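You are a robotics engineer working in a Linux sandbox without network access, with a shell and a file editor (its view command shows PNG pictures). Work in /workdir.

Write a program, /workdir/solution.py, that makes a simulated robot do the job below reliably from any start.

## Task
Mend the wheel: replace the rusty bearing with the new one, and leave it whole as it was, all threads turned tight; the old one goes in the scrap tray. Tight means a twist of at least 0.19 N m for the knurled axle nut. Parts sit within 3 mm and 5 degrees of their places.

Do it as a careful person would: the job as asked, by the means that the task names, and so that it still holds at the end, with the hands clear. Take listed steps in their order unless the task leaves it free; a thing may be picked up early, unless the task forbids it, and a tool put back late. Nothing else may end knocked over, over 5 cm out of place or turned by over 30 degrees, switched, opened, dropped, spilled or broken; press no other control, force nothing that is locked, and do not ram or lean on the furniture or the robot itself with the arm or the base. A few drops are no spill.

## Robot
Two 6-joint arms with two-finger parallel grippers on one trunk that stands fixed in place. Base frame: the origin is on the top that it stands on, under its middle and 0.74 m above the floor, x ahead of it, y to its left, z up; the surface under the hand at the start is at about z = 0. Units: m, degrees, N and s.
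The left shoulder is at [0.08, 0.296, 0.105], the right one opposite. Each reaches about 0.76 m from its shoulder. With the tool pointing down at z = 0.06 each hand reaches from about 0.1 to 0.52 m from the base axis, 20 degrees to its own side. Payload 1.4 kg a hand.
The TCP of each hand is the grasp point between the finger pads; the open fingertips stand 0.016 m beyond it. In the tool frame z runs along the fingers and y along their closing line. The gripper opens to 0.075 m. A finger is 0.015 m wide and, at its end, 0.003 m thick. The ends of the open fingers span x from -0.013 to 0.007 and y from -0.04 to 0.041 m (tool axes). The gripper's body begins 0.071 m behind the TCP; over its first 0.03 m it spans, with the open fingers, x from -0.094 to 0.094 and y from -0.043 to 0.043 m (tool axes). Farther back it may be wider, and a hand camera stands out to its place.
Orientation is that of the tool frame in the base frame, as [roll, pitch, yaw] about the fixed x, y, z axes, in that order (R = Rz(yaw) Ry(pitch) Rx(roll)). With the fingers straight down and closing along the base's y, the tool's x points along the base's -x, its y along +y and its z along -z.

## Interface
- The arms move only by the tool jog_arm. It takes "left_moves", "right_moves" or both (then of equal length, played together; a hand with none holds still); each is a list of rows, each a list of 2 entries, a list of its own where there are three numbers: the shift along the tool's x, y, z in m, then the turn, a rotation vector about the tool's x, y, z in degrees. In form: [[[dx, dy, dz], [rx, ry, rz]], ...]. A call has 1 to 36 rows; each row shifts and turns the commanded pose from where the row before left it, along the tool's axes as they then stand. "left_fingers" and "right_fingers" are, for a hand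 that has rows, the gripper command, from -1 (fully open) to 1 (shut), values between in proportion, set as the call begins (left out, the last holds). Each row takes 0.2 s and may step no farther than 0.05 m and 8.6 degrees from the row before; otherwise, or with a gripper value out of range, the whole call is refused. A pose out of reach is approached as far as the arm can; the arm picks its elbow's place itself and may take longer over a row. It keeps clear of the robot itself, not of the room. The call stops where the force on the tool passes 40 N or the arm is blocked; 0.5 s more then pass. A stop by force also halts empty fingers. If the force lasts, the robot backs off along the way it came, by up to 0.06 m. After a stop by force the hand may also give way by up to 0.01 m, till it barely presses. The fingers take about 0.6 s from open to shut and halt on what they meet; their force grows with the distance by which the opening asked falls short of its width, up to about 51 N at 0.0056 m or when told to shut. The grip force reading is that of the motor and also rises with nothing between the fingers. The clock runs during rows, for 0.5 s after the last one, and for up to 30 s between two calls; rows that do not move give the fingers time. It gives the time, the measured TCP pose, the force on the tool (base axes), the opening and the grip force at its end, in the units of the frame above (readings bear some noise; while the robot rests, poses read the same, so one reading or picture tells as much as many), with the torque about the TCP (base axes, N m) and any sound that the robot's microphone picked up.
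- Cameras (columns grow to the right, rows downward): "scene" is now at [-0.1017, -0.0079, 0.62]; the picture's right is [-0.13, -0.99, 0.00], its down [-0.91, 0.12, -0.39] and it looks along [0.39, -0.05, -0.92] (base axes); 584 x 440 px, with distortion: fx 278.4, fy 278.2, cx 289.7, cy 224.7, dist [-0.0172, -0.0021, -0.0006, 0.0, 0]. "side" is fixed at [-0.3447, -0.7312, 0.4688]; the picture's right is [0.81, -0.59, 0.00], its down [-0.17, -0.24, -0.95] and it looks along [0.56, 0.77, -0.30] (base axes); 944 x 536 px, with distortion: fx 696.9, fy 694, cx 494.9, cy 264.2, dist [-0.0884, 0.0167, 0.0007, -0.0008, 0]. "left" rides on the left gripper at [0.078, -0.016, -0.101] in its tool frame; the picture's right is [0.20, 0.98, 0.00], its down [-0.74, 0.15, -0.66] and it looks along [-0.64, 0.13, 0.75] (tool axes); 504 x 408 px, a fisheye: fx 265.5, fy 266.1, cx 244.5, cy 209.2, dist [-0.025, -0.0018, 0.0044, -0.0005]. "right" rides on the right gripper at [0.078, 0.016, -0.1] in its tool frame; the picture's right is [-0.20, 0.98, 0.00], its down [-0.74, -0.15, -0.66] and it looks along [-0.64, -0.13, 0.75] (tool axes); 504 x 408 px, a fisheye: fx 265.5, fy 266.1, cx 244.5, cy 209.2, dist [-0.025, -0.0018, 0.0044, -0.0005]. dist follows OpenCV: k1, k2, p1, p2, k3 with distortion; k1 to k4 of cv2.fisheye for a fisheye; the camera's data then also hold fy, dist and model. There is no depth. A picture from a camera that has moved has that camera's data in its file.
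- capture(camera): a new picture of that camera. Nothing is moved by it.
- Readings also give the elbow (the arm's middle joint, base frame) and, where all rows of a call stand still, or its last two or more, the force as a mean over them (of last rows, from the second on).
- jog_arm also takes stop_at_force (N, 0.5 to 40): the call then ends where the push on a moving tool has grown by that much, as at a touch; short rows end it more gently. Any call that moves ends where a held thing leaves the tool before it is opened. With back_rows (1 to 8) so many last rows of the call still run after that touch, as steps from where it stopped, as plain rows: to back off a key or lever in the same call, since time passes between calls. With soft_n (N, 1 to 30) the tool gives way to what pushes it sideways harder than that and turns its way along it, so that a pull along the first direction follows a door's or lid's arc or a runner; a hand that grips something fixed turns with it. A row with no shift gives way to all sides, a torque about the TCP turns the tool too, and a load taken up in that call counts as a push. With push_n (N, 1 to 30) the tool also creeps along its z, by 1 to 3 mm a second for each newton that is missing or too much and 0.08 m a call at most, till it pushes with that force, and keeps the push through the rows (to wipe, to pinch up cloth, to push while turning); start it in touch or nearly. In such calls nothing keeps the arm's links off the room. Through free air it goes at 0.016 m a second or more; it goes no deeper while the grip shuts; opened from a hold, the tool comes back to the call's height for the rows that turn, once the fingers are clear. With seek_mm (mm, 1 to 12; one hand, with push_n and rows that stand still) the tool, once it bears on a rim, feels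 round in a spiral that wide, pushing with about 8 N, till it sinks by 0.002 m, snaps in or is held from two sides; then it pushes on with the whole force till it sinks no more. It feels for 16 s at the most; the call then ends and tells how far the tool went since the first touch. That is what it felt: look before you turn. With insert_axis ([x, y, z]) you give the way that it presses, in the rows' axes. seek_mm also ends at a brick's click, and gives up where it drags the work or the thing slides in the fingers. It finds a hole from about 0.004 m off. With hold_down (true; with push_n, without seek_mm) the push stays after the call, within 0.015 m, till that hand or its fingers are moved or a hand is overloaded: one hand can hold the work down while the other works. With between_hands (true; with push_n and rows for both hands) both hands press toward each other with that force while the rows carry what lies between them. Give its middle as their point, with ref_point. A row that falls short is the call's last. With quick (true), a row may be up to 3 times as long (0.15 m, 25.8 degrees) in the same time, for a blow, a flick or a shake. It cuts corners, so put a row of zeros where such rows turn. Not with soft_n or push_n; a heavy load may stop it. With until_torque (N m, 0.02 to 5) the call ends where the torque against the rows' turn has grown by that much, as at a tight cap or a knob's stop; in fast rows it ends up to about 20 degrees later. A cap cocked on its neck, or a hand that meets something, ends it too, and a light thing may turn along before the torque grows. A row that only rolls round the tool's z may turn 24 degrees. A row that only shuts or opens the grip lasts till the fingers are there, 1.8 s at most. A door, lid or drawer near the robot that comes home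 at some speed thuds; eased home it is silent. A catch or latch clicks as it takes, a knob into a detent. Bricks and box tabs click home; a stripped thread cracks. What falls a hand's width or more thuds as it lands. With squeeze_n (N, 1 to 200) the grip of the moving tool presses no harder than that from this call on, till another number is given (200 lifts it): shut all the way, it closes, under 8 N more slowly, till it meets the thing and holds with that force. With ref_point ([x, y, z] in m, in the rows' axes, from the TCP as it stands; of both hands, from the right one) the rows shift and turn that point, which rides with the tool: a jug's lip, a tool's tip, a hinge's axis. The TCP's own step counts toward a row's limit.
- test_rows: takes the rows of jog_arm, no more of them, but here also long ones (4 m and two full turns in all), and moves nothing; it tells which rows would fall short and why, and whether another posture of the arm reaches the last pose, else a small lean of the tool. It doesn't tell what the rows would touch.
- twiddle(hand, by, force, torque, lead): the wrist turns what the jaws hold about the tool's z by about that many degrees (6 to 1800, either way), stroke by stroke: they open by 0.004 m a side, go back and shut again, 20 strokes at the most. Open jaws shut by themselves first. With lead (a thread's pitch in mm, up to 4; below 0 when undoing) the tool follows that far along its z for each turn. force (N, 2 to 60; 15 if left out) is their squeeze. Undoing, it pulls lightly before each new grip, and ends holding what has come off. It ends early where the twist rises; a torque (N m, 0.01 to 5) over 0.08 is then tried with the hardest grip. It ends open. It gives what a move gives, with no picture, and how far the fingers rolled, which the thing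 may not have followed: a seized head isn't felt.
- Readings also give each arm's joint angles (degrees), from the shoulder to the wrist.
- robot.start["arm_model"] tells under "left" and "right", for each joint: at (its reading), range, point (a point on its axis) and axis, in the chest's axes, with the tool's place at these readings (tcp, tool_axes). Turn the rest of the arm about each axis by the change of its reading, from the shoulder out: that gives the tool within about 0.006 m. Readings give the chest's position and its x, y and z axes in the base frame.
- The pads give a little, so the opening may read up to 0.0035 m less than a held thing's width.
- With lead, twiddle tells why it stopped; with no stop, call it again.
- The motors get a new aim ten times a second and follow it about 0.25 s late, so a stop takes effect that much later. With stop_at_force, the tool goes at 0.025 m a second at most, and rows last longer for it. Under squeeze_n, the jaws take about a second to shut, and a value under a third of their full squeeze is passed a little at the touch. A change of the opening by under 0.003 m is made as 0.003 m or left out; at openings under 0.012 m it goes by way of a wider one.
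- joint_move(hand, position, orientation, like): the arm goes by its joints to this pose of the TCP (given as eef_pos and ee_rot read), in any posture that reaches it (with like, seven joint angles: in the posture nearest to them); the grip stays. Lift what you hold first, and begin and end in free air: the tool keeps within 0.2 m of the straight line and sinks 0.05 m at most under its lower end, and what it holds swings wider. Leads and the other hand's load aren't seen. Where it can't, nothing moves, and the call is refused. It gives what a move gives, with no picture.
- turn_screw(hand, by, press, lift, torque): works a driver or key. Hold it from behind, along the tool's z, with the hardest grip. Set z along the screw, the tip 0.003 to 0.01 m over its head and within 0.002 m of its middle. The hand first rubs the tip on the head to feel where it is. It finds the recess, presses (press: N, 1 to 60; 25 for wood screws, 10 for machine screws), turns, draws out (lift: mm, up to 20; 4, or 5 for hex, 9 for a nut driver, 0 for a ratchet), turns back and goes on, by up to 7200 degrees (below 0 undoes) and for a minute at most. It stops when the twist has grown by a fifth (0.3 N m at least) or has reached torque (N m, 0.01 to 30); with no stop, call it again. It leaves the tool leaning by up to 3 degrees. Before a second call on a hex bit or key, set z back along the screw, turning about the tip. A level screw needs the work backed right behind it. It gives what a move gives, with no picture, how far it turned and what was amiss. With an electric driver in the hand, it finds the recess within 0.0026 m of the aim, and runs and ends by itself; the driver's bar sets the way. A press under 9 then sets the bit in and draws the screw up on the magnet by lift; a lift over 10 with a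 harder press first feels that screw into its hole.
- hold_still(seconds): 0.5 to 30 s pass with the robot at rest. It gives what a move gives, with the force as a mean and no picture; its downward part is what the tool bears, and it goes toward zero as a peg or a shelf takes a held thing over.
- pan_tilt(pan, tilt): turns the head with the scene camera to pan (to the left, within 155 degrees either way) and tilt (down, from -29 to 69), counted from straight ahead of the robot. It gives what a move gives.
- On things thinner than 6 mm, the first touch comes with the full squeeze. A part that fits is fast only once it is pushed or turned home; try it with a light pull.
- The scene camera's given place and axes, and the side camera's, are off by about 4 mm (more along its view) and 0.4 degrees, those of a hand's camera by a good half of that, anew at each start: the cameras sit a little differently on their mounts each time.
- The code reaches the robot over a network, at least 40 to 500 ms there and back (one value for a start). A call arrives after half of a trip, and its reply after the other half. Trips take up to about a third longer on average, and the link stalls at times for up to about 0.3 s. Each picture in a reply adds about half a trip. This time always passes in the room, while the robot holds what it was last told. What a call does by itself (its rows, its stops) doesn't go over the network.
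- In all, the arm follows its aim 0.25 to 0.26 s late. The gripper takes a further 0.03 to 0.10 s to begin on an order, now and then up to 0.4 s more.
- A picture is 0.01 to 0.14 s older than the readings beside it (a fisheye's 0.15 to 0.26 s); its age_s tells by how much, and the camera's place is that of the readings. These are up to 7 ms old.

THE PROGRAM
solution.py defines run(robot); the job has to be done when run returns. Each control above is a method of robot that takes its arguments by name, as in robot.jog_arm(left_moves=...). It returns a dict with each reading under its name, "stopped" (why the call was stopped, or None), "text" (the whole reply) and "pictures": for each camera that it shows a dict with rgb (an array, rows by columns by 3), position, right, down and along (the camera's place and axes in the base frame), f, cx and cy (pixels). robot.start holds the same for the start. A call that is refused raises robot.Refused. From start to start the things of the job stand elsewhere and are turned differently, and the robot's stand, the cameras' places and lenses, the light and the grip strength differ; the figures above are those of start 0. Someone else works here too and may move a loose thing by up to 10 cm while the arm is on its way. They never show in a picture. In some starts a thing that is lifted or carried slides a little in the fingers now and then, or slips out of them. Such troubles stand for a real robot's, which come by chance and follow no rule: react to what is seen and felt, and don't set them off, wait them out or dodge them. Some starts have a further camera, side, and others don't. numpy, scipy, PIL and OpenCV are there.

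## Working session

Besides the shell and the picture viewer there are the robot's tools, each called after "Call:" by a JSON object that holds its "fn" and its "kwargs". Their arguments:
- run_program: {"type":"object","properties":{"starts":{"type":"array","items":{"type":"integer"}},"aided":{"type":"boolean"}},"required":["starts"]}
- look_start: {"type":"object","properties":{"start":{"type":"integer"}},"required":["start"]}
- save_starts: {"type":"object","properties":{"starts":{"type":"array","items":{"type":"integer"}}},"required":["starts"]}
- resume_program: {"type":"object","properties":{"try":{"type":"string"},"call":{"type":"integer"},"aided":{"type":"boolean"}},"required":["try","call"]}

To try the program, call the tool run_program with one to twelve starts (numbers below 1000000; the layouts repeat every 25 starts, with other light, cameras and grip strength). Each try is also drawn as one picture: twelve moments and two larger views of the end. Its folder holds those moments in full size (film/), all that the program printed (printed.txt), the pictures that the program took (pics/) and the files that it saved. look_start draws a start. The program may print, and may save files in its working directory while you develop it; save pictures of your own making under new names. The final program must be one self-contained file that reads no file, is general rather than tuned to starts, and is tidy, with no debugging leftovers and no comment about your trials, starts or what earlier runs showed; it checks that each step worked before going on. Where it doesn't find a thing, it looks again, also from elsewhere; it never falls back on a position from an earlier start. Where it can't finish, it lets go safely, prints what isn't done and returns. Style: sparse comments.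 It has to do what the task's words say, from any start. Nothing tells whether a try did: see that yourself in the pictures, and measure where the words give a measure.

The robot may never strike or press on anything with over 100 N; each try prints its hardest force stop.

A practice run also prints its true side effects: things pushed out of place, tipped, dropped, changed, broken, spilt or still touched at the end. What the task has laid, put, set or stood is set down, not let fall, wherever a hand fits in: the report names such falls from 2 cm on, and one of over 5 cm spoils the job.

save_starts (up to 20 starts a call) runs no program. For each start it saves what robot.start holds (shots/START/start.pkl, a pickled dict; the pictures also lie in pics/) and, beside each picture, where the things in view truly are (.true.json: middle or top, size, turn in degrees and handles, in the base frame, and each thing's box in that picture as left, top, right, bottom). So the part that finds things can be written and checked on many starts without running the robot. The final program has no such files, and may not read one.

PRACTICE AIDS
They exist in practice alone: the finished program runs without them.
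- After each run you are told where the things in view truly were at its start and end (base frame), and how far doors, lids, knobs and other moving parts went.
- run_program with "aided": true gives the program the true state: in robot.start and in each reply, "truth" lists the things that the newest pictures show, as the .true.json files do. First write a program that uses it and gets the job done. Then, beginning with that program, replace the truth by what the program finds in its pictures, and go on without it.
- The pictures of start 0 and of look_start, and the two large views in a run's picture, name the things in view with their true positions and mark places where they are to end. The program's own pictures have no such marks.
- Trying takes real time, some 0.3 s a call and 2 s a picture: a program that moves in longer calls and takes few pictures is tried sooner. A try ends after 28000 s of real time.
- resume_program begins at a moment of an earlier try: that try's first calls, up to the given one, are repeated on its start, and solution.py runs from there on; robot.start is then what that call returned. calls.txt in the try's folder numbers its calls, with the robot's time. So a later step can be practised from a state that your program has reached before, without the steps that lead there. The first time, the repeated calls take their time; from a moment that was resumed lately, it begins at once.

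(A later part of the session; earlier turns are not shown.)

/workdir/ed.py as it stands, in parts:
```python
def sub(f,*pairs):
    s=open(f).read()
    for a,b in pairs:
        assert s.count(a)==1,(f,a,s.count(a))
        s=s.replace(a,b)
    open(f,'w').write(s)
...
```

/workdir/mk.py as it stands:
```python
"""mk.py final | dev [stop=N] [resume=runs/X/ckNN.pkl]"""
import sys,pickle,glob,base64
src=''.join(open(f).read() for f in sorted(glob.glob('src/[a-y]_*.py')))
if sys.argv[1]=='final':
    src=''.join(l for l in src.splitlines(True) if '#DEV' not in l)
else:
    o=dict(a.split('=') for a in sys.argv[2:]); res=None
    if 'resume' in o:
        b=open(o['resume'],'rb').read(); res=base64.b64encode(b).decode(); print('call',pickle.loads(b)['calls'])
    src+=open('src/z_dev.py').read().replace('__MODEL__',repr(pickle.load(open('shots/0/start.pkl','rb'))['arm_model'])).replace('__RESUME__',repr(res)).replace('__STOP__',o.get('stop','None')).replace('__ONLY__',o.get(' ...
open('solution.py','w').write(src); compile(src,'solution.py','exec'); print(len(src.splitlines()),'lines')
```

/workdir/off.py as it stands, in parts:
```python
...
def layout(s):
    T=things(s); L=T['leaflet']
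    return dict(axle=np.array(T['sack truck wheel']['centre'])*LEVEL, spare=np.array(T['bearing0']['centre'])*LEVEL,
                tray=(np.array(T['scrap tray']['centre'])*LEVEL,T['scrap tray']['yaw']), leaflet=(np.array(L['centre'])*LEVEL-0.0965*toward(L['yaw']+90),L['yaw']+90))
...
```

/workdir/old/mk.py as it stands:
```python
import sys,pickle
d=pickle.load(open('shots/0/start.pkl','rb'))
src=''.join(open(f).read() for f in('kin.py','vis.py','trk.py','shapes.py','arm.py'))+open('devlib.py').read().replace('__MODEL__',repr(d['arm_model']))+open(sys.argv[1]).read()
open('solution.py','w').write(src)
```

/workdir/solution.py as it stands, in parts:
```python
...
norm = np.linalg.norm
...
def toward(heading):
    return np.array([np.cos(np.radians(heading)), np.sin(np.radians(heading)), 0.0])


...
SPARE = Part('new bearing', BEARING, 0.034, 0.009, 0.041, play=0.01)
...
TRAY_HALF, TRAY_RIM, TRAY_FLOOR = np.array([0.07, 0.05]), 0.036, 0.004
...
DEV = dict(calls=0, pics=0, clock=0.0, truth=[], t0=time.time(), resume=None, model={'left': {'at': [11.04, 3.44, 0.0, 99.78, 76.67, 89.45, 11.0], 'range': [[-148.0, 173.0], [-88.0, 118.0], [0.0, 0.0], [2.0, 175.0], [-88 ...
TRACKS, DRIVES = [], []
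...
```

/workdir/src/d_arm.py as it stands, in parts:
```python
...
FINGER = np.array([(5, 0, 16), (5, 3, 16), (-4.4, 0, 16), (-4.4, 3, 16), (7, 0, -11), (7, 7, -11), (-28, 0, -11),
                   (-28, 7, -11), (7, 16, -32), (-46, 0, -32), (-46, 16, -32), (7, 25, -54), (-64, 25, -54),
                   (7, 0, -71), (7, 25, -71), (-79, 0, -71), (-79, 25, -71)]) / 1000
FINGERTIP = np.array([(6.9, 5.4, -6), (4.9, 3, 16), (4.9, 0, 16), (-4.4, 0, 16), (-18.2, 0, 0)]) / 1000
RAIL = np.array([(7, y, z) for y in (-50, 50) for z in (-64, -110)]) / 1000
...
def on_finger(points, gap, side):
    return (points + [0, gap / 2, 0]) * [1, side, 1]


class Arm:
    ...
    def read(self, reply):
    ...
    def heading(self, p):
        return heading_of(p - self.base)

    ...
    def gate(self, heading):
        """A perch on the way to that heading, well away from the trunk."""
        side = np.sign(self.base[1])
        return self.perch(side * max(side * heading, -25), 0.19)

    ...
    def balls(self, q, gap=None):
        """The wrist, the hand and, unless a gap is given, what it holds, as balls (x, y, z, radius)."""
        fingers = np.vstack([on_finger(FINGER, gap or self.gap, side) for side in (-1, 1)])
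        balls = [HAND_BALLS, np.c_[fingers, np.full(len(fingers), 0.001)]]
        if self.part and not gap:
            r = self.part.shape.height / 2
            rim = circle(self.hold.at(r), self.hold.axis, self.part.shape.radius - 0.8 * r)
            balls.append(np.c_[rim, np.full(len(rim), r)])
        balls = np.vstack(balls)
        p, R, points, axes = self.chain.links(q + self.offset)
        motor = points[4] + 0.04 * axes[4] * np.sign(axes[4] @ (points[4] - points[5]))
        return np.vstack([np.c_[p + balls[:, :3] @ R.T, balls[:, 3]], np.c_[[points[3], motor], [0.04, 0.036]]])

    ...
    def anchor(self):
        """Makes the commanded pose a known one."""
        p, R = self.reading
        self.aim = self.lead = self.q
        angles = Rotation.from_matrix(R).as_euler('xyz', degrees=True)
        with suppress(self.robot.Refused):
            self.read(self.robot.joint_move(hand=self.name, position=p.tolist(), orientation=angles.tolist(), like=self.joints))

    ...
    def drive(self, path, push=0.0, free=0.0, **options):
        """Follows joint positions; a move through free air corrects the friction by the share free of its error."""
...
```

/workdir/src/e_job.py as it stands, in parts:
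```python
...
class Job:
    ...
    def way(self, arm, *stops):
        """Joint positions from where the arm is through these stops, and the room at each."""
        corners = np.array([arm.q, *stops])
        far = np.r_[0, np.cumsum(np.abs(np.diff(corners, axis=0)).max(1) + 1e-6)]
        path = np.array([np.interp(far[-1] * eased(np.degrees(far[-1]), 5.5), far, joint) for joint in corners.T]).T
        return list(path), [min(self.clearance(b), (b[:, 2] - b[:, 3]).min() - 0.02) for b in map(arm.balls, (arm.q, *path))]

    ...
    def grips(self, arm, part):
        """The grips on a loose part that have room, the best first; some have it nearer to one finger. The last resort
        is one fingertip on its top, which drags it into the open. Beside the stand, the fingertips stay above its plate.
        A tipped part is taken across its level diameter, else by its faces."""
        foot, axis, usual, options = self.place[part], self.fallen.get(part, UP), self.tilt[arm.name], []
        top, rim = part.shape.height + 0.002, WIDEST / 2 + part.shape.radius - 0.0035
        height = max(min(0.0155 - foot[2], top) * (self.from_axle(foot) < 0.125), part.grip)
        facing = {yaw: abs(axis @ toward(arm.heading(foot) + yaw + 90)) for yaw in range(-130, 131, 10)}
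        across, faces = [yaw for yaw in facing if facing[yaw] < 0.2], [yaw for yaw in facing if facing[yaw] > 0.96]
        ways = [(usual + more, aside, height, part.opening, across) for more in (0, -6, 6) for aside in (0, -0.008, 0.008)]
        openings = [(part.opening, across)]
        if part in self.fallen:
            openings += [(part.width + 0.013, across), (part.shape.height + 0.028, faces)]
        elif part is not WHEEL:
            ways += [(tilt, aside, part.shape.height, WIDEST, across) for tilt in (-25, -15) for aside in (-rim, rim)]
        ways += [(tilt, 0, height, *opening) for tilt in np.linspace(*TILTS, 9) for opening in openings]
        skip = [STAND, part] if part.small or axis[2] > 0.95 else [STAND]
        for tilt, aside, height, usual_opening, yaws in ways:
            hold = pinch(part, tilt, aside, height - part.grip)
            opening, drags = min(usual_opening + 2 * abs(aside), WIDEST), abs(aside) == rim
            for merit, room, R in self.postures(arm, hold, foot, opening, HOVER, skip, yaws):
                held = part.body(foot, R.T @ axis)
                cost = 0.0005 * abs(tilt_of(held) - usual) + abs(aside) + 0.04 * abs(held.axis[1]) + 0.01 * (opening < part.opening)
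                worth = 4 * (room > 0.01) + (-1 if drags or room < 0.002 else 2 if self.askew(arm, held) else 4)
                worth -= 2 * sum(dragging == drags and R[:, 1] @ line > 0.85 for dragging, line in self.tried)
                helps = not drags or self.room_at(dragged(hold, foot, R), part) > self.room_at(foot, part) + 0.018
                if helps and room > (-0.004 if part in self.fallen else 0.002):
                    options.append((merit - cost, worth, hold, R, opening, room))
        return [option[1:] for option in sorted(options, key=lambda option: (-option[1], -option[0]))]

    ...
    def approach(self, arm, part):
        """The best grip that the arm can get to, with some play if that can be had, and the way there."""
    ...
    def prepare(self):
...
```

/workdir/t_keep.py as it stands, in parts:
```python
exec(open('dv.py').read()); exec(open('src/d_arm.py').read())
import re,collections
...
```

```bash
cd /workdir; cat exp_plan.py | head -60; cat mkexp.py; cat ed.py
```

```text
DRIVES=[]; DEV={'clock':0}; TRIES=[]
def log(*a):
    if 'try' in a[0]: TRIES.append(' '.join(a))
def note(*a): pass
LAY=__LAY__
def run(robot):
    import time
    job=Job(robot); arm=job.right
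    arm.anchor(); p,R=arm.pose
    arm.move((p + 0.04 * unit(arm.base - p * LEVEL) + 0.02 * UP, R), opening=WIDEST)
    job.travel(arm,arm.perch(0)); job.travel(arm,arm.perch(25,0.19))
    which=int(round(robot.start['left_eef_pos'][1],2)==0.37)
    out=[]
    for n,L in LAY[which::2]:
        job.axle,job.tray,job.leaflet=np.array(L['axle']),(np.array(L['tray'][0]),L['tray'][1]),(np.array(L['leaflet'][0]),L['leaflet'][1])
        job.place={SPARE:np.array(L['spare'])}; job.stack=[]; job.tilt={'right':-25}
        pan=round(float(np.degrees(np.arctan2(L['spare'][1],L['spare'][0]))))
        if pan!=job.pan: job.turn_head(pan)
        del TRIES[:]; t=time.process_time()
        try:
            hold,R,opening,room=job.approach(arm,SPARE); r='op %.0f tilt %.0f yaw %.0f room %.0f'%(opening*1000,tilt_of(hold),(np.degrees(np.arctan2(-R[0,1],R[1,1]))-arm.heading(L['spare'])+180)%360-180,room*1000)
        except Trouble as e: r='NONE'
        out.append('%s %s tries %d cpu %.1f %s | %s'%(n,np.round(L['spare'][:2],3),len(TRIES),time.process_time()-t,r,TRIES[-1][-20:]))
    open('log.txt','w').write('\n'.join(out)+'\n')
import sys,glob
from off import *
def plain(x):
    if isinstance(x,dict): return {k:plain(v) for k,v in x.items()}
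    if isinstance(x,(tuple,list)): return [plain(v) for v in x]
    return np.round(x,4).tolist()
LAY=[]
for h in (85,95,105,115):
    for r in (0.11,0.13,0.15,0.19):
        L=layout(13); L['spare']=np.array([0.06,-0.3,0])+r*toward(h); LAY.append(((h,r),plain(L)))
src=''.join(open(f).read() for f in sorted(glob.glob('src/[a-y]_*.py')))
open('solution.py','w').write(src+open(sys.argv[1]).read().replace('__LAY__',repr(LAY)))
def sub(f,*pairs):
    s=open(f).read()
    for a,b in pairs:
        assert s.count(a)==1,(f,a,s.count(a))
        s=s.replace(a,b)
    open(f,'w').write(s)
def between(f,a,b,new):
    s=open(f).read(); i=s.index(a); j=s.index(b,i); open(f,'w').write(s[:i]+new+s[j:])
```

```bash
cd /workdir; cat off.py; python3 - <<'E'
from ed import sub
sub('src/d_arm.py',
("FINGERTIP = np.array(", "FINGER_HULL = np.vstack([FINGER, *(np.linspace(FINGER[a], FINGER[b], 4)[1:3] for a, b in ((2, 6), (3, 7), (6, 9), (7, 10)))])\nFINGERTIP = np.array("),
("fingers = np.vstack([on_finger(FINGER, gap or self.gap, side) for side in (-1, 1)])","fingers = np.vstack([on_finger(FINGER_HULL, gap or self.gap, side) for side in (-1, 1)])"))
sub('src/e_job.py',
("""        openings = [(part.opening, across)]
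        if part in self.fallen:
            openings += [(part.width + 0.013, across), (part.shape.height + 0.028, faces)]
""","""        openings = [(part.opening, across), (part.width + 0.012, across)]
        if part in self.fallen:
            openings.append((part.shape.height + 0.028, faces))
"""))
E
cat > exp_map.py <<'E'

DRIVES=[]; TRACKS=[]; DEV={'clock':0,'pics':0}; TRIES=[]
def log(*a):
    if 'try' in str(a[0]): TRIES.append(' '.join(a))
def note(*a): pass
def trace(*a): pass
def log_fit(*a): pass
LAY=__LAY__
def run(robot):
    import time
    job=Job(robot); arm=job.right
    job.prepare()
    which=int(job.axle[1]>0.075)
    out=[]
    for n,L in LAY[which::2]:
        job.axle,job.tray,job.leaflet=np.array(L['axle']),(np.array(L['tray'][0]),L['tray'][1]),(np.array(L['leaflet'][0]),L['leaflet'][1])
        job.place={SPARE:np.array(L['spare'])}; job.stack=[]
        arm.anchor(); arm.drive(job.way(arm,arm.gate(arm.heading(job.place[SPARE])))[0],free=0.4)
        del TRIES[:]; t=time.process_time()
        try:
            hold,R,opening,room,path=job.approach(arm,SPARE); r='op %.0f %s %s'%(opening*1000,*DEV['choice'])
        except Trouble as e: r='NONE'
        out.append('%s %s tries %d cpu %.1f %s | %s'%(n,np.round(np.array(L['spare'][:2])*1000),len(TRIES),time.process_time()-t,r,TRIES[-1][-50:] if TRIES and r=='NONE' else ''))
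    open('log.txt','w').write('\n'.join(out)+'\n')
E
cat > mkmap.py <<'E'
import sys,glob
from off import *
def plain(x):
    if isinstance(x,dict): return {k:plain(v) for k,v in x.items()}
    if isinstance(x,(tuple,list)): return [plain(v) for v in x]
    return np.round(x,4).tolist()
rng=np.random.default_rng(int(sys.argv[1])); LAY=[]
for s in range(25):
    L0=layout(s); n=0
    while n<4:
        L=dict(L0); p=np.array(L0['spare'])+rng.uniform(0.04,0.1)*toward(rng.uniform(0,360))
        m,yaw=L['tray']; d=norm(np.maximum(np.abs((p-m)@np.c_[toward(yaw),toward(yaw+90)])-TRAY_HALF,0))
        e,ly=L['leaflet']
        if d<0.04 or norm(p-L['axle'])<0.085 or norm(p)<0.09 or norm(p-[0.06,-0.3,0])<0.09 or p[0]<-0.04: continue
        if (p-e)@toward(ly)>-0.04 and abs((p-e)@toward(ly+90))<0.25: continue
        L['spare']=p; LAY.append((s,plain(L))); n+=1
LAY[0]=(5,plain(dict(layout(5),spare=[0.161,-0.277,0])))
src=''.join(open(f).read() for f in sorted(glob.glob('src/[a-y]_*.py')))
open('solution.py','w').write(src+open('exp_map.py').read().replace('__LAY__',repr(LAY)))
E
python3 mkmap.py 1; tail -c 1500 solution.py | head -c 300
```

```text
import pickle,json,glob
src=''.join(open(f).read() for f in sorted(glob.glob('/workdir/src/[a-y]_*.py')))
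exec(''.join(l for l in src.splitlines(True) if '#DEV' not in l))
np.set_printoptions(precision=1, suppress=True, linewidth=200)
def things(s):
    T={}
    for f in glob.glob(f'/workdir/shots/{s}/pics/*.true.json'):
        for t in json.load(open(f))['things']:
            if 'centre' in t: T[t['name']+('0' if t['name']=='bearing' and t['centre'][2]<0.05 else '')]=t
    return T
def layout(s):
    T=things(s); L=T['leaflet']
    return dict(axle=np.array(T['sack truck wheel']['centre'])*LEVEL, spare=np.array(T['bearing0']['centre'])*LEVEL,
                tray=(np.array(T['scrap tray']['centre'])*LEVEL,T['scrap tray']['yaw']), leaflet=(np.array(L['centre'])*LEVEL-0.0965*toward(L['yaw']+90),L['yaw']+90))
class Fake:
    Refused=KeyError
    def __init__(s,n): s.start=pickle.load(open(f'/workdir/shots/{n}/start.pkl','rb'))
    def test_rows(s,**k): return dict(text='')
def mkjob(s):
    job=Job(Fake(s)); L=layout(s); job.axle,job.tray,job.leaflet=L['axle'],L['tray'],L['leaflet']; job.place={SPARE:L['spare']}; job.stack=[]
    job.tilt={'right':-25}
    return job
if __name__=='__main__':
    import sys
    for s in map(int,sys.argv[1:]):
        job=mkjob(s); arm=job.right; foot=job.place[SPARE]; print(s,foot*1000,job.tray)
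        print('     '+''.join('%4d'%y for y in range(-130,131,10)))
        for opening in (0.067,0.057):
          for tilt in (-39,-31,-25,-19,-10,5,15):
            hold=pinch(SPARE,tilt); line='%4d '%tilt
            for yaw in range(-130,131,10):
                P=job.postures(arm,hold,foot,opening,HOVER,[SPARE],[yaw])
                line+='%4.0f'%(P[0][1]*1000) if P else '   -'
            print(line)
.072, 0.0], 0.0]}), (24, {'axle': [0.165, 0.05, 0.0], 'spare': [0.2177, -0.046, 0.0], 'tray': [[0.26, -0.22, 0.0], -90.0], 'leaflet': [[0.325, 0.1301, 0.0], -6.0]}), (24, {'axle': [0.165, 0.05, 0.0], 'spare': [0.0744, -0.1004, 0.0], 'tray': [[0.26, -0.22, 0.0], -90.0], 'leaflet': [[0.325, 0.1301, 0.
```

Call:
{"fn": "run_program", "kwargs": {"starts": [5,7]}}

```text
start 5: the program ran to its end; ended at 579 s after 2003 calls; force stops 0; side effects: none; picture: runs/072_start5/film.png
truly, at the start (base frame, m): bearing middle [0.161, -0.194, 0.008], turned -138.0 degrees; sack truck wheel middle [0.165, 0.05, 0.071], turned -90.0 degrees; bearing middle [0.165, 0.05, 0.1], turned -90.0 degrees; spacer collar middle [0.165, 0.05, 0.113], turned -90.0 degrees; knurled axle nut middle [0.165, 0.05, 0.127], turned -90.0 degrees; hub cap middle [0.165, 0.05, 0.144], turned -90.0 degrees; scrap tray inside top [0.26, -0.22, 0.004], turned -90.0 degrees; leaflet middle [0.39, 0.139, 0.133], turned -95.0 degrees; scrap tray middle [0.26, -0.22, 0.018], turned -90.0 degrees; deadbolt middle [0.665, -0.01, 0.01], turned -11.0 degrees
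truly, at the end (base frame, m): bearing middle [0.161, -0.194, 0.008], turned -138.0 degrees; sack truck wheel middle [0.165, 0.05, 0.071], turned -90.0 degrees; bearing middle [0.165, 0.05, 0.1], turned -90.0 degrees; spacer collar middle [0.165, 0.05, 0.113], turned -90.0 degrees; knurled axle nut middle [0.165, 0.05, 0.127], turned -90.0 degrees; hub cap middle [0.165, 0.05, 0.144], turned -90.0 degrees; scrap tray inside top [0.26, -0.22, 0.004], turned -90.0 degrees; scrap tray middle [0.26, -0.22, 0.018], turned -90.0 degrees; bolt keep middle [0.315, 0.75, 0.012], turned -86.0 degrees; leaflet middle [0.39, 0.139, 0.133], turned -95.0 degrees

start 7: the program ran to its end; ended at 290 s after 286 calls; force stops 0; side effects: none; picture: runs/072_start7/film.png
truly, at the start (base frame, m): bearing middle [0.09, -0.031, 0.008], turned -79.0 degrees; sack truck wheel middle [0.165, 0.1, 0.071], turned -90.0 degrees; bearing middle [0.165, 0.1, 0.1], turned -90.0 degrees; spacer collar middle [0.165, 0.1, 0.113], turned -90.0 degrees; knurled axle nut middle [0.165, 0.1, 0.127], turned -90.0 degrees; hub cap middle [0.165, 0.1, 0.144], turned -90.0 degrees; scrap tray inside top [0.26, -0.17, 0.004], turned -90.0 degrees; scrap tray middle [0.26, -0.17, 0.018], turned -90.0 degrees; leaflet middle [0.453, 0.123, 0.133], turned -83.0 degrees
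truly, at the end (base frame, m): bearing middle [0.09, -0.031, 0.008], turned -79.0 degrees; sack truck wheel middle [0.165, 0.1, 0.071], turned -90.0 degrees; bearing middle [0.165, 0.1, 0.1], turned -90.0 degrees; spacer collar middle [0.165, 0.1, 0.113], turned -90.0 degrees; knurled axle nut middle [0.165, 0.1, 0.127], turned -90.0 degrees; hub cap middle [0.165, 0.1, 0.144], turned -90.0 degrees; scrap tray inside top [0.26, -0.17, 0.004], turned -90.0 degrees; scrap tray middle [0.26, -0.17, 0.018], turned -90.0 degrees; bolt keep middle [0.315, 0.8, 0.012], turned -86.0 degrees; leaflet middle [0.453, 0.123, 0.133], turned -83.0 degrees
```

```bash
cd /workdir; cat runs/072_start5/log.txt runs/072_start7/log.txt | awk '/NONE/ || !/grade 13/' | cut -c1-170; cat runs/072_start*/log.txt | wc -l
```

```text
5 [ 161. -277.] tries 9 cpu 2.1 NONE |  tilt -5 yaw 70 aside 0 room 3 passing -5 grade 0 
6 [291.  39.] tries 1 cpu 3.0 op 61 tilt -5 yaw 60 aside 0 room 22 passing 26 grade 11 | 
10 [  41. -166.] tries 400 cpu 22.7 NONE | y tilt 45 yaw 60 aside 0 room 2 passing 2 grade 0 
17 [  62. -131.] tries 114 cpu 6.6 op 75 tilt -19 yaw 100 aside 8 room 18 passing 10 grade 12 | 
17 [  42. -179.] tries 263 cpu 15.9 op 75 tilt -25 yaw 110 aside 55 room 34 passing 30 grade 8 | 
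22 [ 102. -204.] tries 53 cpu 4.2 op 61 tilt -25 yaw -30 aside 0 room 5 passing 30 grade 9 | 
5 [ 146. -271.] tries 7 cpu 2.2 op 75 tilt -31 yaw -10 aside 8 room 3 passing 33 grade 6 | 
5 [ 127. -235.] tries 27 cpu 2.7 op 75 tilt -25 yaw -40 aside -8 room 3 passing 16 grade 9 | 
6 [280.  35.] tries 2 cpu 3.0 op 61 tilt -5 yaw 50 aside 0 room 33 passing 28 grade 11 | 
100
```

```bash
cd /workdir; python3 mk.py dev
```

```text
1832 lines
```

Call:
{"fn": "run_program", "kwargs": {"starts": [203,205,207,210,213,216,217,219,220,222,223,224]}}

```text
start 203: the program ran to its end; ended at 1314 s after 735 calls; force stops 0; side effects: none; picture: runs/073_start203/film.png
truly, at the start (base frame, m): bearing middle [0.121, -0.193, 0.008], turned 81.0 degrees; sack truck wheel middle [0.165, 0.0, 0.071], turned -90.0 degrees; bearing middle [0.165, 0.0, 0.1], turned -90.0 degrees; spacer collar middle [0.165, 0.0, 0.113], turned -90.0 degrees; knurled axle nut middle [0.165, 0.0, 0.127], turned -90.0 degrees; hub cap middle [0.165, 0.0, 0.144], turned -90.0 degrees; scrap tray inside top [0.26, -0.27, 0.004], turned -90.0 degrees; scrap tray middle [0.26, -0.27, 0.018], turned -90.0 degrees; leaflet middle [0.413, 0.108, 0.133], turned -85.0 degrees; deadbolt middle [0.665, -0.06, 0.01], turned -11.0 degrees; bolt keep middle [0.315, 0.7, 0.012], turned -86.0 degrees
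truly, at the end (base frame, m): bearing middle [0.165, 0.0, 0.042], turned -30.0 degrees; sack truck wheel middle [0.165, -0.001, 0.071], turned -88.0 degrees; bearing middle [0.165, 0.0, 0.1], turned -85.0 degrees; spacer collar middle [0.165, 0.0, 0.113], turned -89.0 degrees; knurled axle nut middle [0.165, 0.0, 0.127], turned -8.0 degrees; hub cap middle [0.165, 0.0, 0.144], turned -85.0 degrees; rusty bearing middle [0.251, -0.273, 0.012], turned -35.0 degrees; scrap tray inside top [0.26, -0.27, 0.004], turned -90.0 degrees; scrap tray middle [0.26, -0.27, 0.018], turned -90.0 degrees; bolt keep middle [0.315, 0.7, 0.012], turned -86.0 degrees; door key middle [0.429, 0.785, 0.042], turned -90.0 degrees; lock cover middle [0.305, 0.84, 0.007], turned -90.0 degrees
truly, parts that move: way bar (green end pushed in: it drives in; red: o slides from -5 (shut) to 5 (open) mm: 5 at the start, 5 to 5 on the way, 5 at the end; electric cross screwdriver shaft turns from 0 (shut) to 360 (open) degrees: -0 at the start, -0 to -0 on the way, -0 at the end
The wheel is mended.

start 205: the program ran to its end; ended at 1167 s after 635 calls; force stops 0; side effects: none; picture: runs/073_start205/film.png
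truly, at the start (base frame, m): bearing middle [0.161, -0.194, 0.008], turned -138.0 degrees; sack truck wheel middle [0.165, 0.05, 0.071], turned -90.0 degrees; bearing middle [0.165, 0.05, 0.1], turned -90.0 degrees; spacer collar middle [0.165, 0.05, 0.113], turned -90.0 degrees; knurled axle nut middle [0.165, 0.05, 0.127], turned -90.0 degrees; hub cap middle [0.165, 0.05, 0.144], turned -90.0 degrees; scrap tray inside top [0.26, -0.22, 0.004], turned -90.0 degrees; leaflet middle [0.39, 0.139, 0.133], turned -95.0 degrees; scrap tray middle [0.26, -0.22, 0.018], turned -90.0 degrees; deadbolt middle [0.665, -0.01, 0.01], turned -11.0 degrees
truly, at the end (base frame, m): bearing middle [0.165, 0.05, 0.042], turned -90.0 degrees; sack truck wheel middle [0.165, 0.05, 0.071], turned -89.0 degrees; bearing middle [0.165, 0.05, 0.1], turned -104.0 degrees; spacer collar middle [0.165, 0.05, 0.113], turned -89.0 degrees; knurled axle nut middle [0.165, 0.05, 0.127], turned -3.0 degrees; hub cap middle [0.165, 0.05, 0.144], turned -90.0 degrees; rusty bearing middle [0.256, -0.222, 0.012], turned -43.0 degrees; scrap tray inside top [0.26, -0.22, 0.004], turned -90.0 degrees; scrap tray middle [0.26, -0.22, 0.018], turned -90.0 degrees; bolt keep middle [0.315, 0.75, 0.012], turned -86.0 degrees; leaflet middle [0.39, 0.139, 0.133], turned -95.0 degrees
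truly, parts that move: way bar (green end pushed in: it drives in; red: o slides from -5 (shut) to 5 (open) mm: 5 at the start, 5 to 5 on the way, 5 at the end; electric cross screwdriver shaft turns from 0 (shut) to 360 (open) degrees: -0 at the start, -0 to -0 on the way, -0 at the end
The wheel is mended.

start 207: the program ran to its end; ended at 1196 s after 558 calls; force stops 0; side effects: none; picture: runs/073_start207/film.png
truly, at the start (base frame, m): bearing middle [0.09, -0.031, 0.008], turned -79.0 degrees; sack truck wheel middle [0.165, 0.1, 0.071], turned -90.0 degrees; bearing middle [0.165, 0.1, 0.1], turned -90.0 degrees; spacer collar middle [0.165, 0.1, 0.113], turned -90.0 degrees; knurled axle nut middle [0.165, 0.1, 0.127], turned -90.0 degrees; hub cap middle [0.165, 0.1, 0.144], turned -90.0 degrees; scrap tray inside top [0.26, -0.17, 0.004], turned -90.0 degrees; scrap tray middle [0.26, -0.17, 0.018], turned -90.0 degrees; leaflet middle [0.453, 0.123, 0.133], turned -83.0 degrees
truly, at the end (base frame, m): bearing middle [0.165, 0.1, 0.042], turned -96.0 degrees; sack truck wheel middle [0.165, 0.1, 0.071], turned -90.0 degrees; bearing middle [0.165, 0.1, 0.1], turned -91.0 degrees; spacer collar middle [0.165, 0.1, 0.113], turned -91.0 degrees; knurled axle nut middle [0.165, 0.1, 0.127], turned -8.0 degrees; hub cap middle [0.165, 0.1, 0.144], turned 13.0 degrees; rusty bearing middle [0.265, -0.17, 0.012], turned -41.0 degrees; scrap tray inside top [0.26, -0.17, 0.004], turned -90.0 degrees; scrap tray middle [0.26, -0.17, 0.018], turned -90.0 degrees; bolt keep middle [0.315, 0.8, 0.012], turned -86.0 degrees
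truly, parts that move: way bar (green end pushed in: it drives in; red: o slides from -5 (shut) to 5 (open) mm: 5 at the start, 5 to 5 on the way, 5 at the end; electric cross screwdriver shaft turns from 0 (shut) to 360 (open) degrees: -0 at the start, -0 to -0 on the way, -0 at the end
The wheel is mended.

start 210: the program ran to its end; ended at 1114 s after 599 calls; force stops 0; side effects: none; picture: runs/073_start210/film.png
truly, at the start (base frame, m): bearing middle [0.034, -0.109, 0.008], turned 129.0 degrees; sack truck wheel middle [0.165, 0.05, 0.071], turned -90.0 degrees; bearing middle [0.165, 0.05, 0.1], turned -90.0 degrees; spacer collar middle [0.165, 0.05, 0.113], turned -90.0 degrees; knurled axle nut middle [0.165, 0.05, 0.127], turned -90.0 degrees; hub cap middle [0.165, 0.05, 0.144], turned -90.0 degrees; scrap tray inside top [0.26, -0.22, 0.004], turned -90.0 degrees; scrap tray middle [0.26, -0.22, 0.018], turned -90.0 degrees; leaflet middle [0.465, -0.029, 0.133], turned -87.0 degrees; deadbolt middle [0.665, -0.01, 0.01], turned -11.0 degrees
truly, at the end (base frame, m): bearing middle [0.165, 0.05, 0.042], turned 45.0 degrees; sack truck wheel middle [0.166, 0.05, 0.071], turned -90.0 degrees; bearing middle [0.165, 0.05, 0.1], turned -90.0 degrees; spacer collar middle [0.165, 0.05, 0.113], turned -89.0 degrees; knurled axle nut middle [0.165, 0.05, 0.127], turned -95.0 degrees; hub cap middle [0.165, 0.05, 0.144], turned -90.0 degrees; rusty bearing middle [0.257, -0.222, 0.012], turned -38.0 degrees; scrap tray inside top [0.26, -0.22, 0.004], turned -90.0 degrees; scrap tray middle [0.26, -0.22, 0.018], turned -90.0 degrees; leaflet middle [0.465, -0.029, 0.133], turned -87.0 degrees; bolt keep middle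 [0.315, 0.75, 0.012], turned -86.0 degrees
truly, parts that move: electric cross screwdriver shaft turns from 0 (shut) to 360 (open) degrees: -0 at the start, -0 to -0 on the way, -0 at the end; way bar (green end pushed in: it drives in; red: o slides from -5 (shut) to 5 (open) mm: 5 at the start, 5 to 5 on the way, 5 at the end
new bearing: the new bearing slipped out
The wheel is mended.

start 213: the program ran to its end; ended at 1491 s after 1168 calls; force stops 0; side effects: none; picture: runs/073_start213/film.png
truly, at the start (base frame, m): bearing middle [0.028, -0.146, 0.008], turned -109.0 degrees; sack truck wheel middle [0.165, -0.05, 0.071], turned -90.0 degrees; bearing middle [0.165, -0.05, 0.1], turned -90.0 degrees; spacer collar middle [0.165, -0.05, 0.113], turned -90.0 degrees; knurled axle nut middle [0.165, -0.05, 0.127], turned -90.0 degrees; hub cap middle [0.165, -0.05, 0.144], turned -90.0 degrees; scrap tray inside top [0.26, -0.32, 0.004], turned -90.0 degrees; scrap tray middle [0.26, -0.32, 0.018], turned -90.0 degrees; leaflet middle [0.437, 0.033, 0.133], turned -109.0 degrees; deadbolt middle [0.665, -0.11, 0.01], turned -11.0 degrees; bolt keep middle [0.315, 0.65, 0.012], turned -86.0 degrees; way bar (green end pushed in: it drives in; red: o middle [0.514, 0.713, 0.108], slid to 0.005 (shut -0.005, open 0.005); electric cross screwdriver middle [0.519, 0.713, 0.159], turned -90.0 degrees; electric cross screwdriver shaft middle [0.52, 0.713, 0.055], turned to -0.0 degrees (shut 0.0, open 360.0); door key middle [0.429, 0.735, 0.042], turned -90.0 degrees
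truly, at the end (base frame, m): bearing middle [0.165, -0.05, 0.042], turned -169.0 degrees; sack truck wheel middle [0.164, -0.05, 0.071], turned -89.0 degrees; bearing middle [0.165, -0.05, 0.1], turned -90.0 degrees; spacer collar middle [0.165, -0.05, 0.113], turned -90.0 degrees; knurled axle nut middle [0.165, -0.05, 0.127], turned -17.0 degrees; hub cap middle [0.165, -0.05, 0.144], turned -89.0 degrees; rusty bearing middle [0.258, -0.325, 0.012], turned -31.0 degrees; scrap tray inside top [0.26, -0.32, 0.004], turned -90.0 degrees; scrap tray middle [0.26, -0.32, 0.018], turned -90.0 degrees; bolt keep middle [0.315, 0.65, 0.012], turned -86.0 degrees; leaflet middle [0.437, 0.033, 0.133], turned -109.0 degrees; lock cover middle [0.305, 0.79, 0.007], turned -90.0 degrees; electric cross screwdriver middle [0.519, 0.713, 0.159], turned -90.0 degrees; way bar (green end pushed in: it drives in; red: o middle [0.514, 0.713, 0.108], slid to 0.005 (shut -0.005, open 0.005)
truly, parts that move: way bar (green end pushed in: it drives in; red: o slides from -5 (shut) to 5 (open) mm: 5 at the start, 5 to 5 on the way, 5 at the end; electric cross screwdriver shaft turns from 0 (shut) to 360 (open) degrees: -0 at the start, -0 to -0 on the way, -0 at the end
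The wheel is mended.

start 216: the program ran to its end; ended at 1080 s after 527 calls; force stops 0; side effects: none; picture: runs/073_start216/film.png
truly, at the start (base frame, m): bearing middle [0.018, -0.125, 0.008], turned 39.0 degrees; sack truck wheel middle [0.165, 0.05, 0.071], turned -90.0 degrees; bearing middle [0.165, 0.05, 0.1], turned -90.0 degrees; spacer collar middle [0.165, 0.05, 0.113], turned -90.0 degrees; knurled axle nut middle [0.165, 0.05, 0.127], turned -90.0 degrees; hub cap middle [0.165, 0.05, 0.144], turned -90.0 degrees; scrap tray inside top [0.19, -0.098, 0.004], turned -89.0 degrees; leaflet middle [0.417, 0.129, 0.133], turned -86.0 degrees; scrap tray middle [0.19, -0.098, 0.018], turned -89.0 degrees; deadbolt middle [0.665, -0.01, 0.01], turned -11.0 degrees
truly, at the end (base frame, m): bearing middle [0.165, 0.05, 0.042], turned 135.0 degrees; sack truck wheel middle [0.165, 0.05, 0.071], turned -89.0 degrees; bearing middle [0.165, 0.05, 0.1], turned -55.0 degrees; spacer collar middle [0.165, 0.05, 0.113], turned -90.0 degrees; knurled axle nut middle [0.165, 0.05, 0.127], turned -72.0 degrees; hub cap middle [0.165, 0.05, 0.144], turned -91.0 degrees; rusty bearing middle [0.191, -0.098, 0.012], turned -41.0 degrees; scrap tray inside top [0.19, -0.098, 0.004], turned -89.0 degrees; scrap tray middle [0.19, -0.098, 0.018], turned -89.0 degrees; bolt keep middle [0.315, 0.75, 0.012], turned -86.0 degrees
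truly, parts that move: way bar (green end pushed in: it drives in; red: o slides from -5 (shut) to 5 (open) mm: 5 at the start, 5 to 5 on the way, 5 at the end; electric cross screwdriver shaft turns from 0 (shut) to 360 (open) degrees: -0 at the start, -0 to -0 on the way, -0 at the end
The wheel is mended.

start 217: the program ran to its end; ended at 1167 s after 562 calls; force stops 0; side effects: none; picture: runs/073_start217/film.png
truly, at the start (base frame, m): bearing middle [-0.003, -0.113, 0.008], turned -132.0 degrees; sack truck wheel middle [0.165, -0.05, 0.071], turned -90.0 degrees; bearing middle [0.165, -0.05, 0.1], turned -90.0 degrees; spacer collar middle [0.165, -0.05, 0.113], turned -90.0 degrees; knurled axle nut middle [0.165, -0.05, 0.127], turned -90.0 degrees; hub cap middle [0.165, -0.05, 0.144], turned -90.0 degrees; scrap tray inside top [0.26, -0.32, 0.004], turned -90.0 degrees; scrap tray middle [0.26, -0.32, 0.018], turned -90.0 degrees; leaflet middle [0.447, -0.079, 0.133], turned -85.0 degrees; bolt keep middle [0.315, 0.65, 0.012], turned -86.0 degrees; way bar (green end pushed in: it drives in; red: o middle [0.514, 0.713, 0.108], slid to 0.005 (shut -0.005, open 0.005); electric cross screwdriver middle [0.519, 0.713, 0.159], turned -90.0 degrees; deadbolt middle [0.665, -0.11, 0.01], turned -11.0 degrees; electric cross screwdriver shaft middle [0.52, 0.713, 0.055], turned to -0.0 degrees (shut 0.0, open 360.0); door key middle [0.429, 0.735, 0.042], turned -90.0 degrees
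truly, at the end (base frame, m): bearing middle [0.165, -0.05, 0.042], turned -43.0 degrees; sack truck wheel middle [0.164, -0.05, 0.071], turned -101.0 degrees; bearing middle [0.165, -0.05, 0.1], turned -91.0 degrees; spacer collar middle [0.165, -0.05, 0.113], turned -91.0 degrees; knurled axle nut middle [0.165, -0.05, 0.127], turned -26.0 degrees; hub cap middle [0.165, -0.05, 0.144], turned -90.0 degrees; rusty bearing middle [0.264, -0.325, 0.012], turned 65.0 degrees; scrap tray inside top [0.26, -0.321, 0.004], turned -90.0 degrees; scrap tray middle [0.26, -0.321, 0.018], turned -90.0 degrees; bolt keep middle [0.315, 0.65, 0.012], turned -86.0 degrees; leaflet middle [0.447, -0.079, 0.133], turned -85.0 degrees; door key middle [0.429, 0.735, 0.042], turned -90.0 degrees; lock cover middle [0.305, 0.79, 0.007], turned -90.0 degrees; electric cross screwdriver middle [0.519, 0.713, 0.159], turned -90.0 degrees; way bar (green end pushed in: it drives in; red: o middle [0.514, 0.713, 0.108], slid to 0.005 (shut -0.005, open 0.005); square spindle middle [0.425, 0.78, 0.033], turned -90.0 degrees
truly, parts that move: way bar (green end pushed in: it drives in; red: o slides from -5 (shut) to 5 (open) mm: 5 at the start, 5 to 5 on the way, 5 at the end; electric cross screwdriver shaft turns from 0 (shut) to 360 (open) degrees: -0 at the start, -0 to -0 on the way, -0 at the end
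nut: the nut slipped out
The wheel is mended.

start 219: the program ran to its end; ended at 1054 s after 515 calls; force stops 0; side effects: none; picture: runs/073_start219/film.png
truly, at the start (base frame, m): bearing middle [0.116, -0.018, 0.008], turned 152.0 degrees; sack truck wheel middle [0.165, 0.1, 0.071], turned -90.0 degrees; bearing middle [0.165, 0.1, 0.1], turned -90.0 degrees; spacer collar middle [0.165, 0.1, 0.113], turned -90.0 degrees; knurled axle nut middle [0.165, 0.1, 0.127], turned -90.0 degrees; hub cap middle [0.165, 0.1, 0.144], turned -90.0 degrees; scrap tray inside top [0.26, -0.17, 0.004], turned -90.0 degrees; leaflet middle [0.396, 0.149, 0.133], turned -98.0 degrees; scrap tray middle [0.26, -0.17, 0.018], turned -90.0 degrees
truly, at the end (base frame, m): bearing middle [0.165, 0.1, 0.042], turned 113.0 degrees; sack truck wheel middle [0.166, 0.1, 0.071], turned -93.0 degrees; bearing middle [0.165, 0.1, 0.1], turned -89.0 degrees; spacer collar middle [0.165, 0.1, 0.113], turned -91.0 degrees; knurled axle nut middle [0.165, 0.1, 0.127], turned -86.0 degrees; hub cap middle [0.165, 0.1, 0.144], turned -91.0 degrees; rusty bearing middle [0.26, -0.177, 0.012], turned -43.0 degrees; scrap tray inside top [0.26, -0.17, 0.004], turned -90.0 degrees; scrap tray middle [0.26, -0.17, 0.018], turned -90.0 degrees; bolt keep middle [0.315, 0.8, 0.012], turned -86.0 degrees; leaflet middle [0.396, 0.149, 0.133], turned -98.0 degrees
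truly, parts that move: way bar (green end pushed in: it drives in; red: o slides from -5 (shut) to 5 (open) mm: 5 at the start, 5 to 5 on the way, 5 at the end
The wheel is mended.

start 220: the program ran to its end; ended at 1031 s after 532 calls; force stops 0; side effects: none; picture: runs/073_start220/film.png
truly, at the start (base frame, m): bearing middle [0.142, -0.122, 0.008], turned -156.0 degrees; sack truck wheel middle [0.165, 0.05, 0.071], turned -90.0 degrees; bearing middle [0.165, 0.05, 0.1], turned -90.0 degrees; spacer collar middle [0.165, 0.05, 0.113], turned -90.0 degrees; knurled axle nut middle [0.165, 0.05, 0.127], turned -90.0 degrees; hub cap middle [0.165, 0.05, 0.144], turned -90.0 degrees; scrap tray inside top [0.26, -0.22, 0.004], turned -90.0 degrees; scrap tray middle [0.26, -0.22, 0.018], turned -90.0 degrees; leaflet middle [0.46, 0.113, 0.133], turned -87.0 degrees; deadbolt middle [0.665, -0.01, 0.01], turned -11.0 degrees
truly, at the end (base frame, m): bearing middle [0.165, 0.05, 0.042], turned 0.0 degrees; sack truck wheel middle [0.166, 0.05, 0.071], turned -86.0 degrees; bearing middle [0.165, 0.05, 0.1], turned -90.0 degrees; spacer collar middle [0.165, 0.05, 0.113], turned -80.0 degrees; knurled axle nut middle [0.165, 0.05, 0.127], turned -51.0 degrees; hub cap middle [0.165, 0.05, 0.144], turned -85.0 degrees; rusty bearing middle [0.254, -0.221, 0.012], turned -42.0 degrees; scrap tray inside top [0.26, -0.22, 0.004], turned -90.0 degrees; scrap tray middle [0.26, -0.22, 0.018], turned -90.0 degrees; bolt keep middle [0.315, 0.75, 0.012], turned -86.0 degrees
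truly, parts that move: way bar (green end pushed in: it drives in; red: o slides from -5 (shut) to 5 (open) mm: 5 at the start, 5 to 5 on the way, 5 at the end; electric cross screwdriver shaft turns from 0 (shut) to 360 (open) degrees: -0 at the start, -0 to -0 on the way, -0 at the end
collar: the collar slipped out
The wheel is mended.

start 222: the program ran to its end; ended at 1113 s after 548 calls; force stops 0; side effects: none; picture: runs/073_start222/film.png
truly, at the start (base frame, m): bearing middle [0.13, -0.129, 0.008], turned 9.0 degrees; sack truck wheel middle [0.165, 0.1, 0.071], turned -90.0 degrees; bearing middle [0.165, 0.1, 0.1], turned -90.0 degrees; spacer collar middle [0.165, 0.1, 0.113], turned -90.0 degrees; knurled axle nut middle [0.165, 0.1, 0.127], turned -90.0 degrees; hub cap middle [0.165, 0.1, 0.144], turned -90.0 degrees; scrap tray inside top [0.26, -0.17, 0.004], turned -90.0 degrees; leaflet middle [0.447, 0.159, 0.133], turned -98.0 degrees; scrap tray middle [0.26, -0.17, 0.018], turned -90.0 degrees
truly, at the end (base frame, m): bearing middle [0.165, 0.1, 0.042], turned -105.0 degrees; sack truck wheel middle [0.166, 0.099, 0.071], turned -83.0 degrees; bearing middle [0.165, 0.1, 0.1], turned -80.0 degrees; spacer collar middle [0.165, 0.1, 0.113], turned -91.0 degrees; knurled axle nut middle [0.165, 0.1, 0.127], turned -66.0 degrees; hub cap middle [0.165, 0.1, 0.144], turned -90.0 degrees; rusty bearing middle [0.258, -0.178, 0.012], turned -43.0 degrees; scrap tray inside top [0.26, -0.17, 0.004], turned -90.0 degrees; scrap tray middle [0.26, -0.17, 0.018], turned -90.0 degrees; bolt keep middle [0.315, 0.8, 0.012], turned -86.0 degrees; leaflet middle [0.447, 0.159, 0.133], turned -98.0 degrees
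truly, parts that move: way bar (green end pushed in: it drives in; red: o slides from -5 (shut) to 5 (open) mm: 5 at the start, 5 to 5 on the way, 5 at the end; electric cross screwdriver shaft turns from 0 (shut) to 360 (open) degrees: -0 at the start, -0 to -0 on the way, -0 at the end
The wheel is mended.

start 223: the program ran to its end; ended at 1185 s after 519 calls; force stops 0; side effects: none; picture: runs/073_start223/film.png
truly, at the start (base frame, m): bearing middle [0.065, -0.111, 0.008], turned 42.0 degrees; sack truck wheel middle [0.165, 0.05, 0.071], turned -90.0 degrees; bearing middle [0.165, 0.05, 0.1], turned -90.0 degrees; spacer collar middle [0.165, 0.05, 0.113], turned -90.0 degrees; knurled axle nut middle [0.165, 0.05, 0.127], turned -90.0 degrees; hub cap middle [0.165, 0.05, 0.144], turned -90.0 degrees; scrap tray inside top [0.26, -0.22, 0.004], turned -90.0 degrees; scrap tray middle [0.26, -0.22, 0.018], turned -90.0 degrees; leaflet middle [0.477, -0.072, 0.133], turned -90.0 degrees; deadbolt middle [0.665, -0.01, 0.01], turned -11.0 degrees
truly, at the end (base frame, m): sack truck wheel middle [0.165, 0.049, 0.071], turned -83.0 degrees; bearing middle [0.165, 0.05, 0.1], turned -84.0 degrees; spacer collar middle [0.165, 0.05, 0.113], turned -83.0 degrees; knurled axle nut middle [0.165, 0.05, 0.127], turned -45.0 degrees; hub cap middle [0.165, 0.05, 0.144], turned -90.0 degrees; rusty bearing middle [0.258, -0.224, 0.012], turned -39.0 degrees; scrap tray inside top [0.26, -0.22, 0.004], turned -90.0 degrees; scrap tray middle [0.26, -0.22, 0.018], turned -90.0 degrees; leaflet middle [0.477, -0.072, 0.133], turned -90.0 degrees; bolt keep middle [0.315, 0.75, 0.012], turned -86.0 degrees
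truly, parts that move: way bar (green end pushed in: it drives in; red: o slides from -5 (shut) to 5 (open) mm: 5 at the start, 5 to 5 on the way, 5 at the end; electric cross screwdriver shaft turns from 0 (shut) to 360 (open) degrees: -0 at the start, -0 to -0 on the way, -0 at the end
collar: the collar slipped out
The wheel is mended.

start 224: the program ran to its end; ended at 973 s after 504 calls; force stops 0; side effects: none; picture: runs/073_start224/film.png
truly, at the start (base frame, m): bearing middle [0.133, -0.077, 0.008], turned -75.0 degrees; sack truck wheel middle [0.165, 0.05, 0.071], turned -90.0 degrees; bearing middle [0.165, 0.05, 0.1], turned -90.0 degrees; spacer collar middle [0.165, 0.05, 0.113], turned -90.0 degrees; knurled axle nut middle [0.165, 0.05, 0.127], turned -90.0 degrees; hub cap middle [0.165, 0.05, 0.144], turned -90.0 degrees; scrap tray inside top [0.26, -0.22, 0.004], turned -90.0 degrees; scrap tray middle [0.26, -0.22, 0.018], turned -90.0 degrees; leaflet middle [0.421, 0.12, 0.133], turned -96.0 degrees; deadbolt middle [0.665, -0.01, 0.01], turned -11.0 degrees
truly, at the end (base frame, m): bearing middle [0.165, 0.05, 0.042], turned -131.0 degrees; sack truck wheel middle [0.165, 0.05, 0.071], turned -90.0 degrees; bearing middle [0.165, 0.05, 0.1], turned -91.0 degrees; spacer collar middle [0.165, 0.05, 0.113], turned -90.0 degrees; knurled axle nut middle [0.165, 0.05, 0.127], turned -64.0 degrees; hub cap middle [0.165, 0.05, 0.144], turned -91.0 degrees; rusty bearing middle [0.259, -0.224, 0.012], turned -43.0 degrees; scrap tray inside top [0.26, -0.22, 0.004], turned -90.0 degrees; scrap tray middle [0.26, -0.22, 0.018], turned -90.0 degrees; bolt keep middle [0.315, 0.75, 0.012], turned -86.0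 degrees
truly, parts that move: way bar (green end pushed in: it drives in; red: o slides from -5 (shut) to 5 (open) mm: 5 at the start, 5 to 5 on the way, 5 at the end; electric cross screwdriver shaft turns from 0 (shut) to 360 (open) degrees: -0 at the start, -0 to -0 on the way, -0 at the end
The wheel is mended.
```

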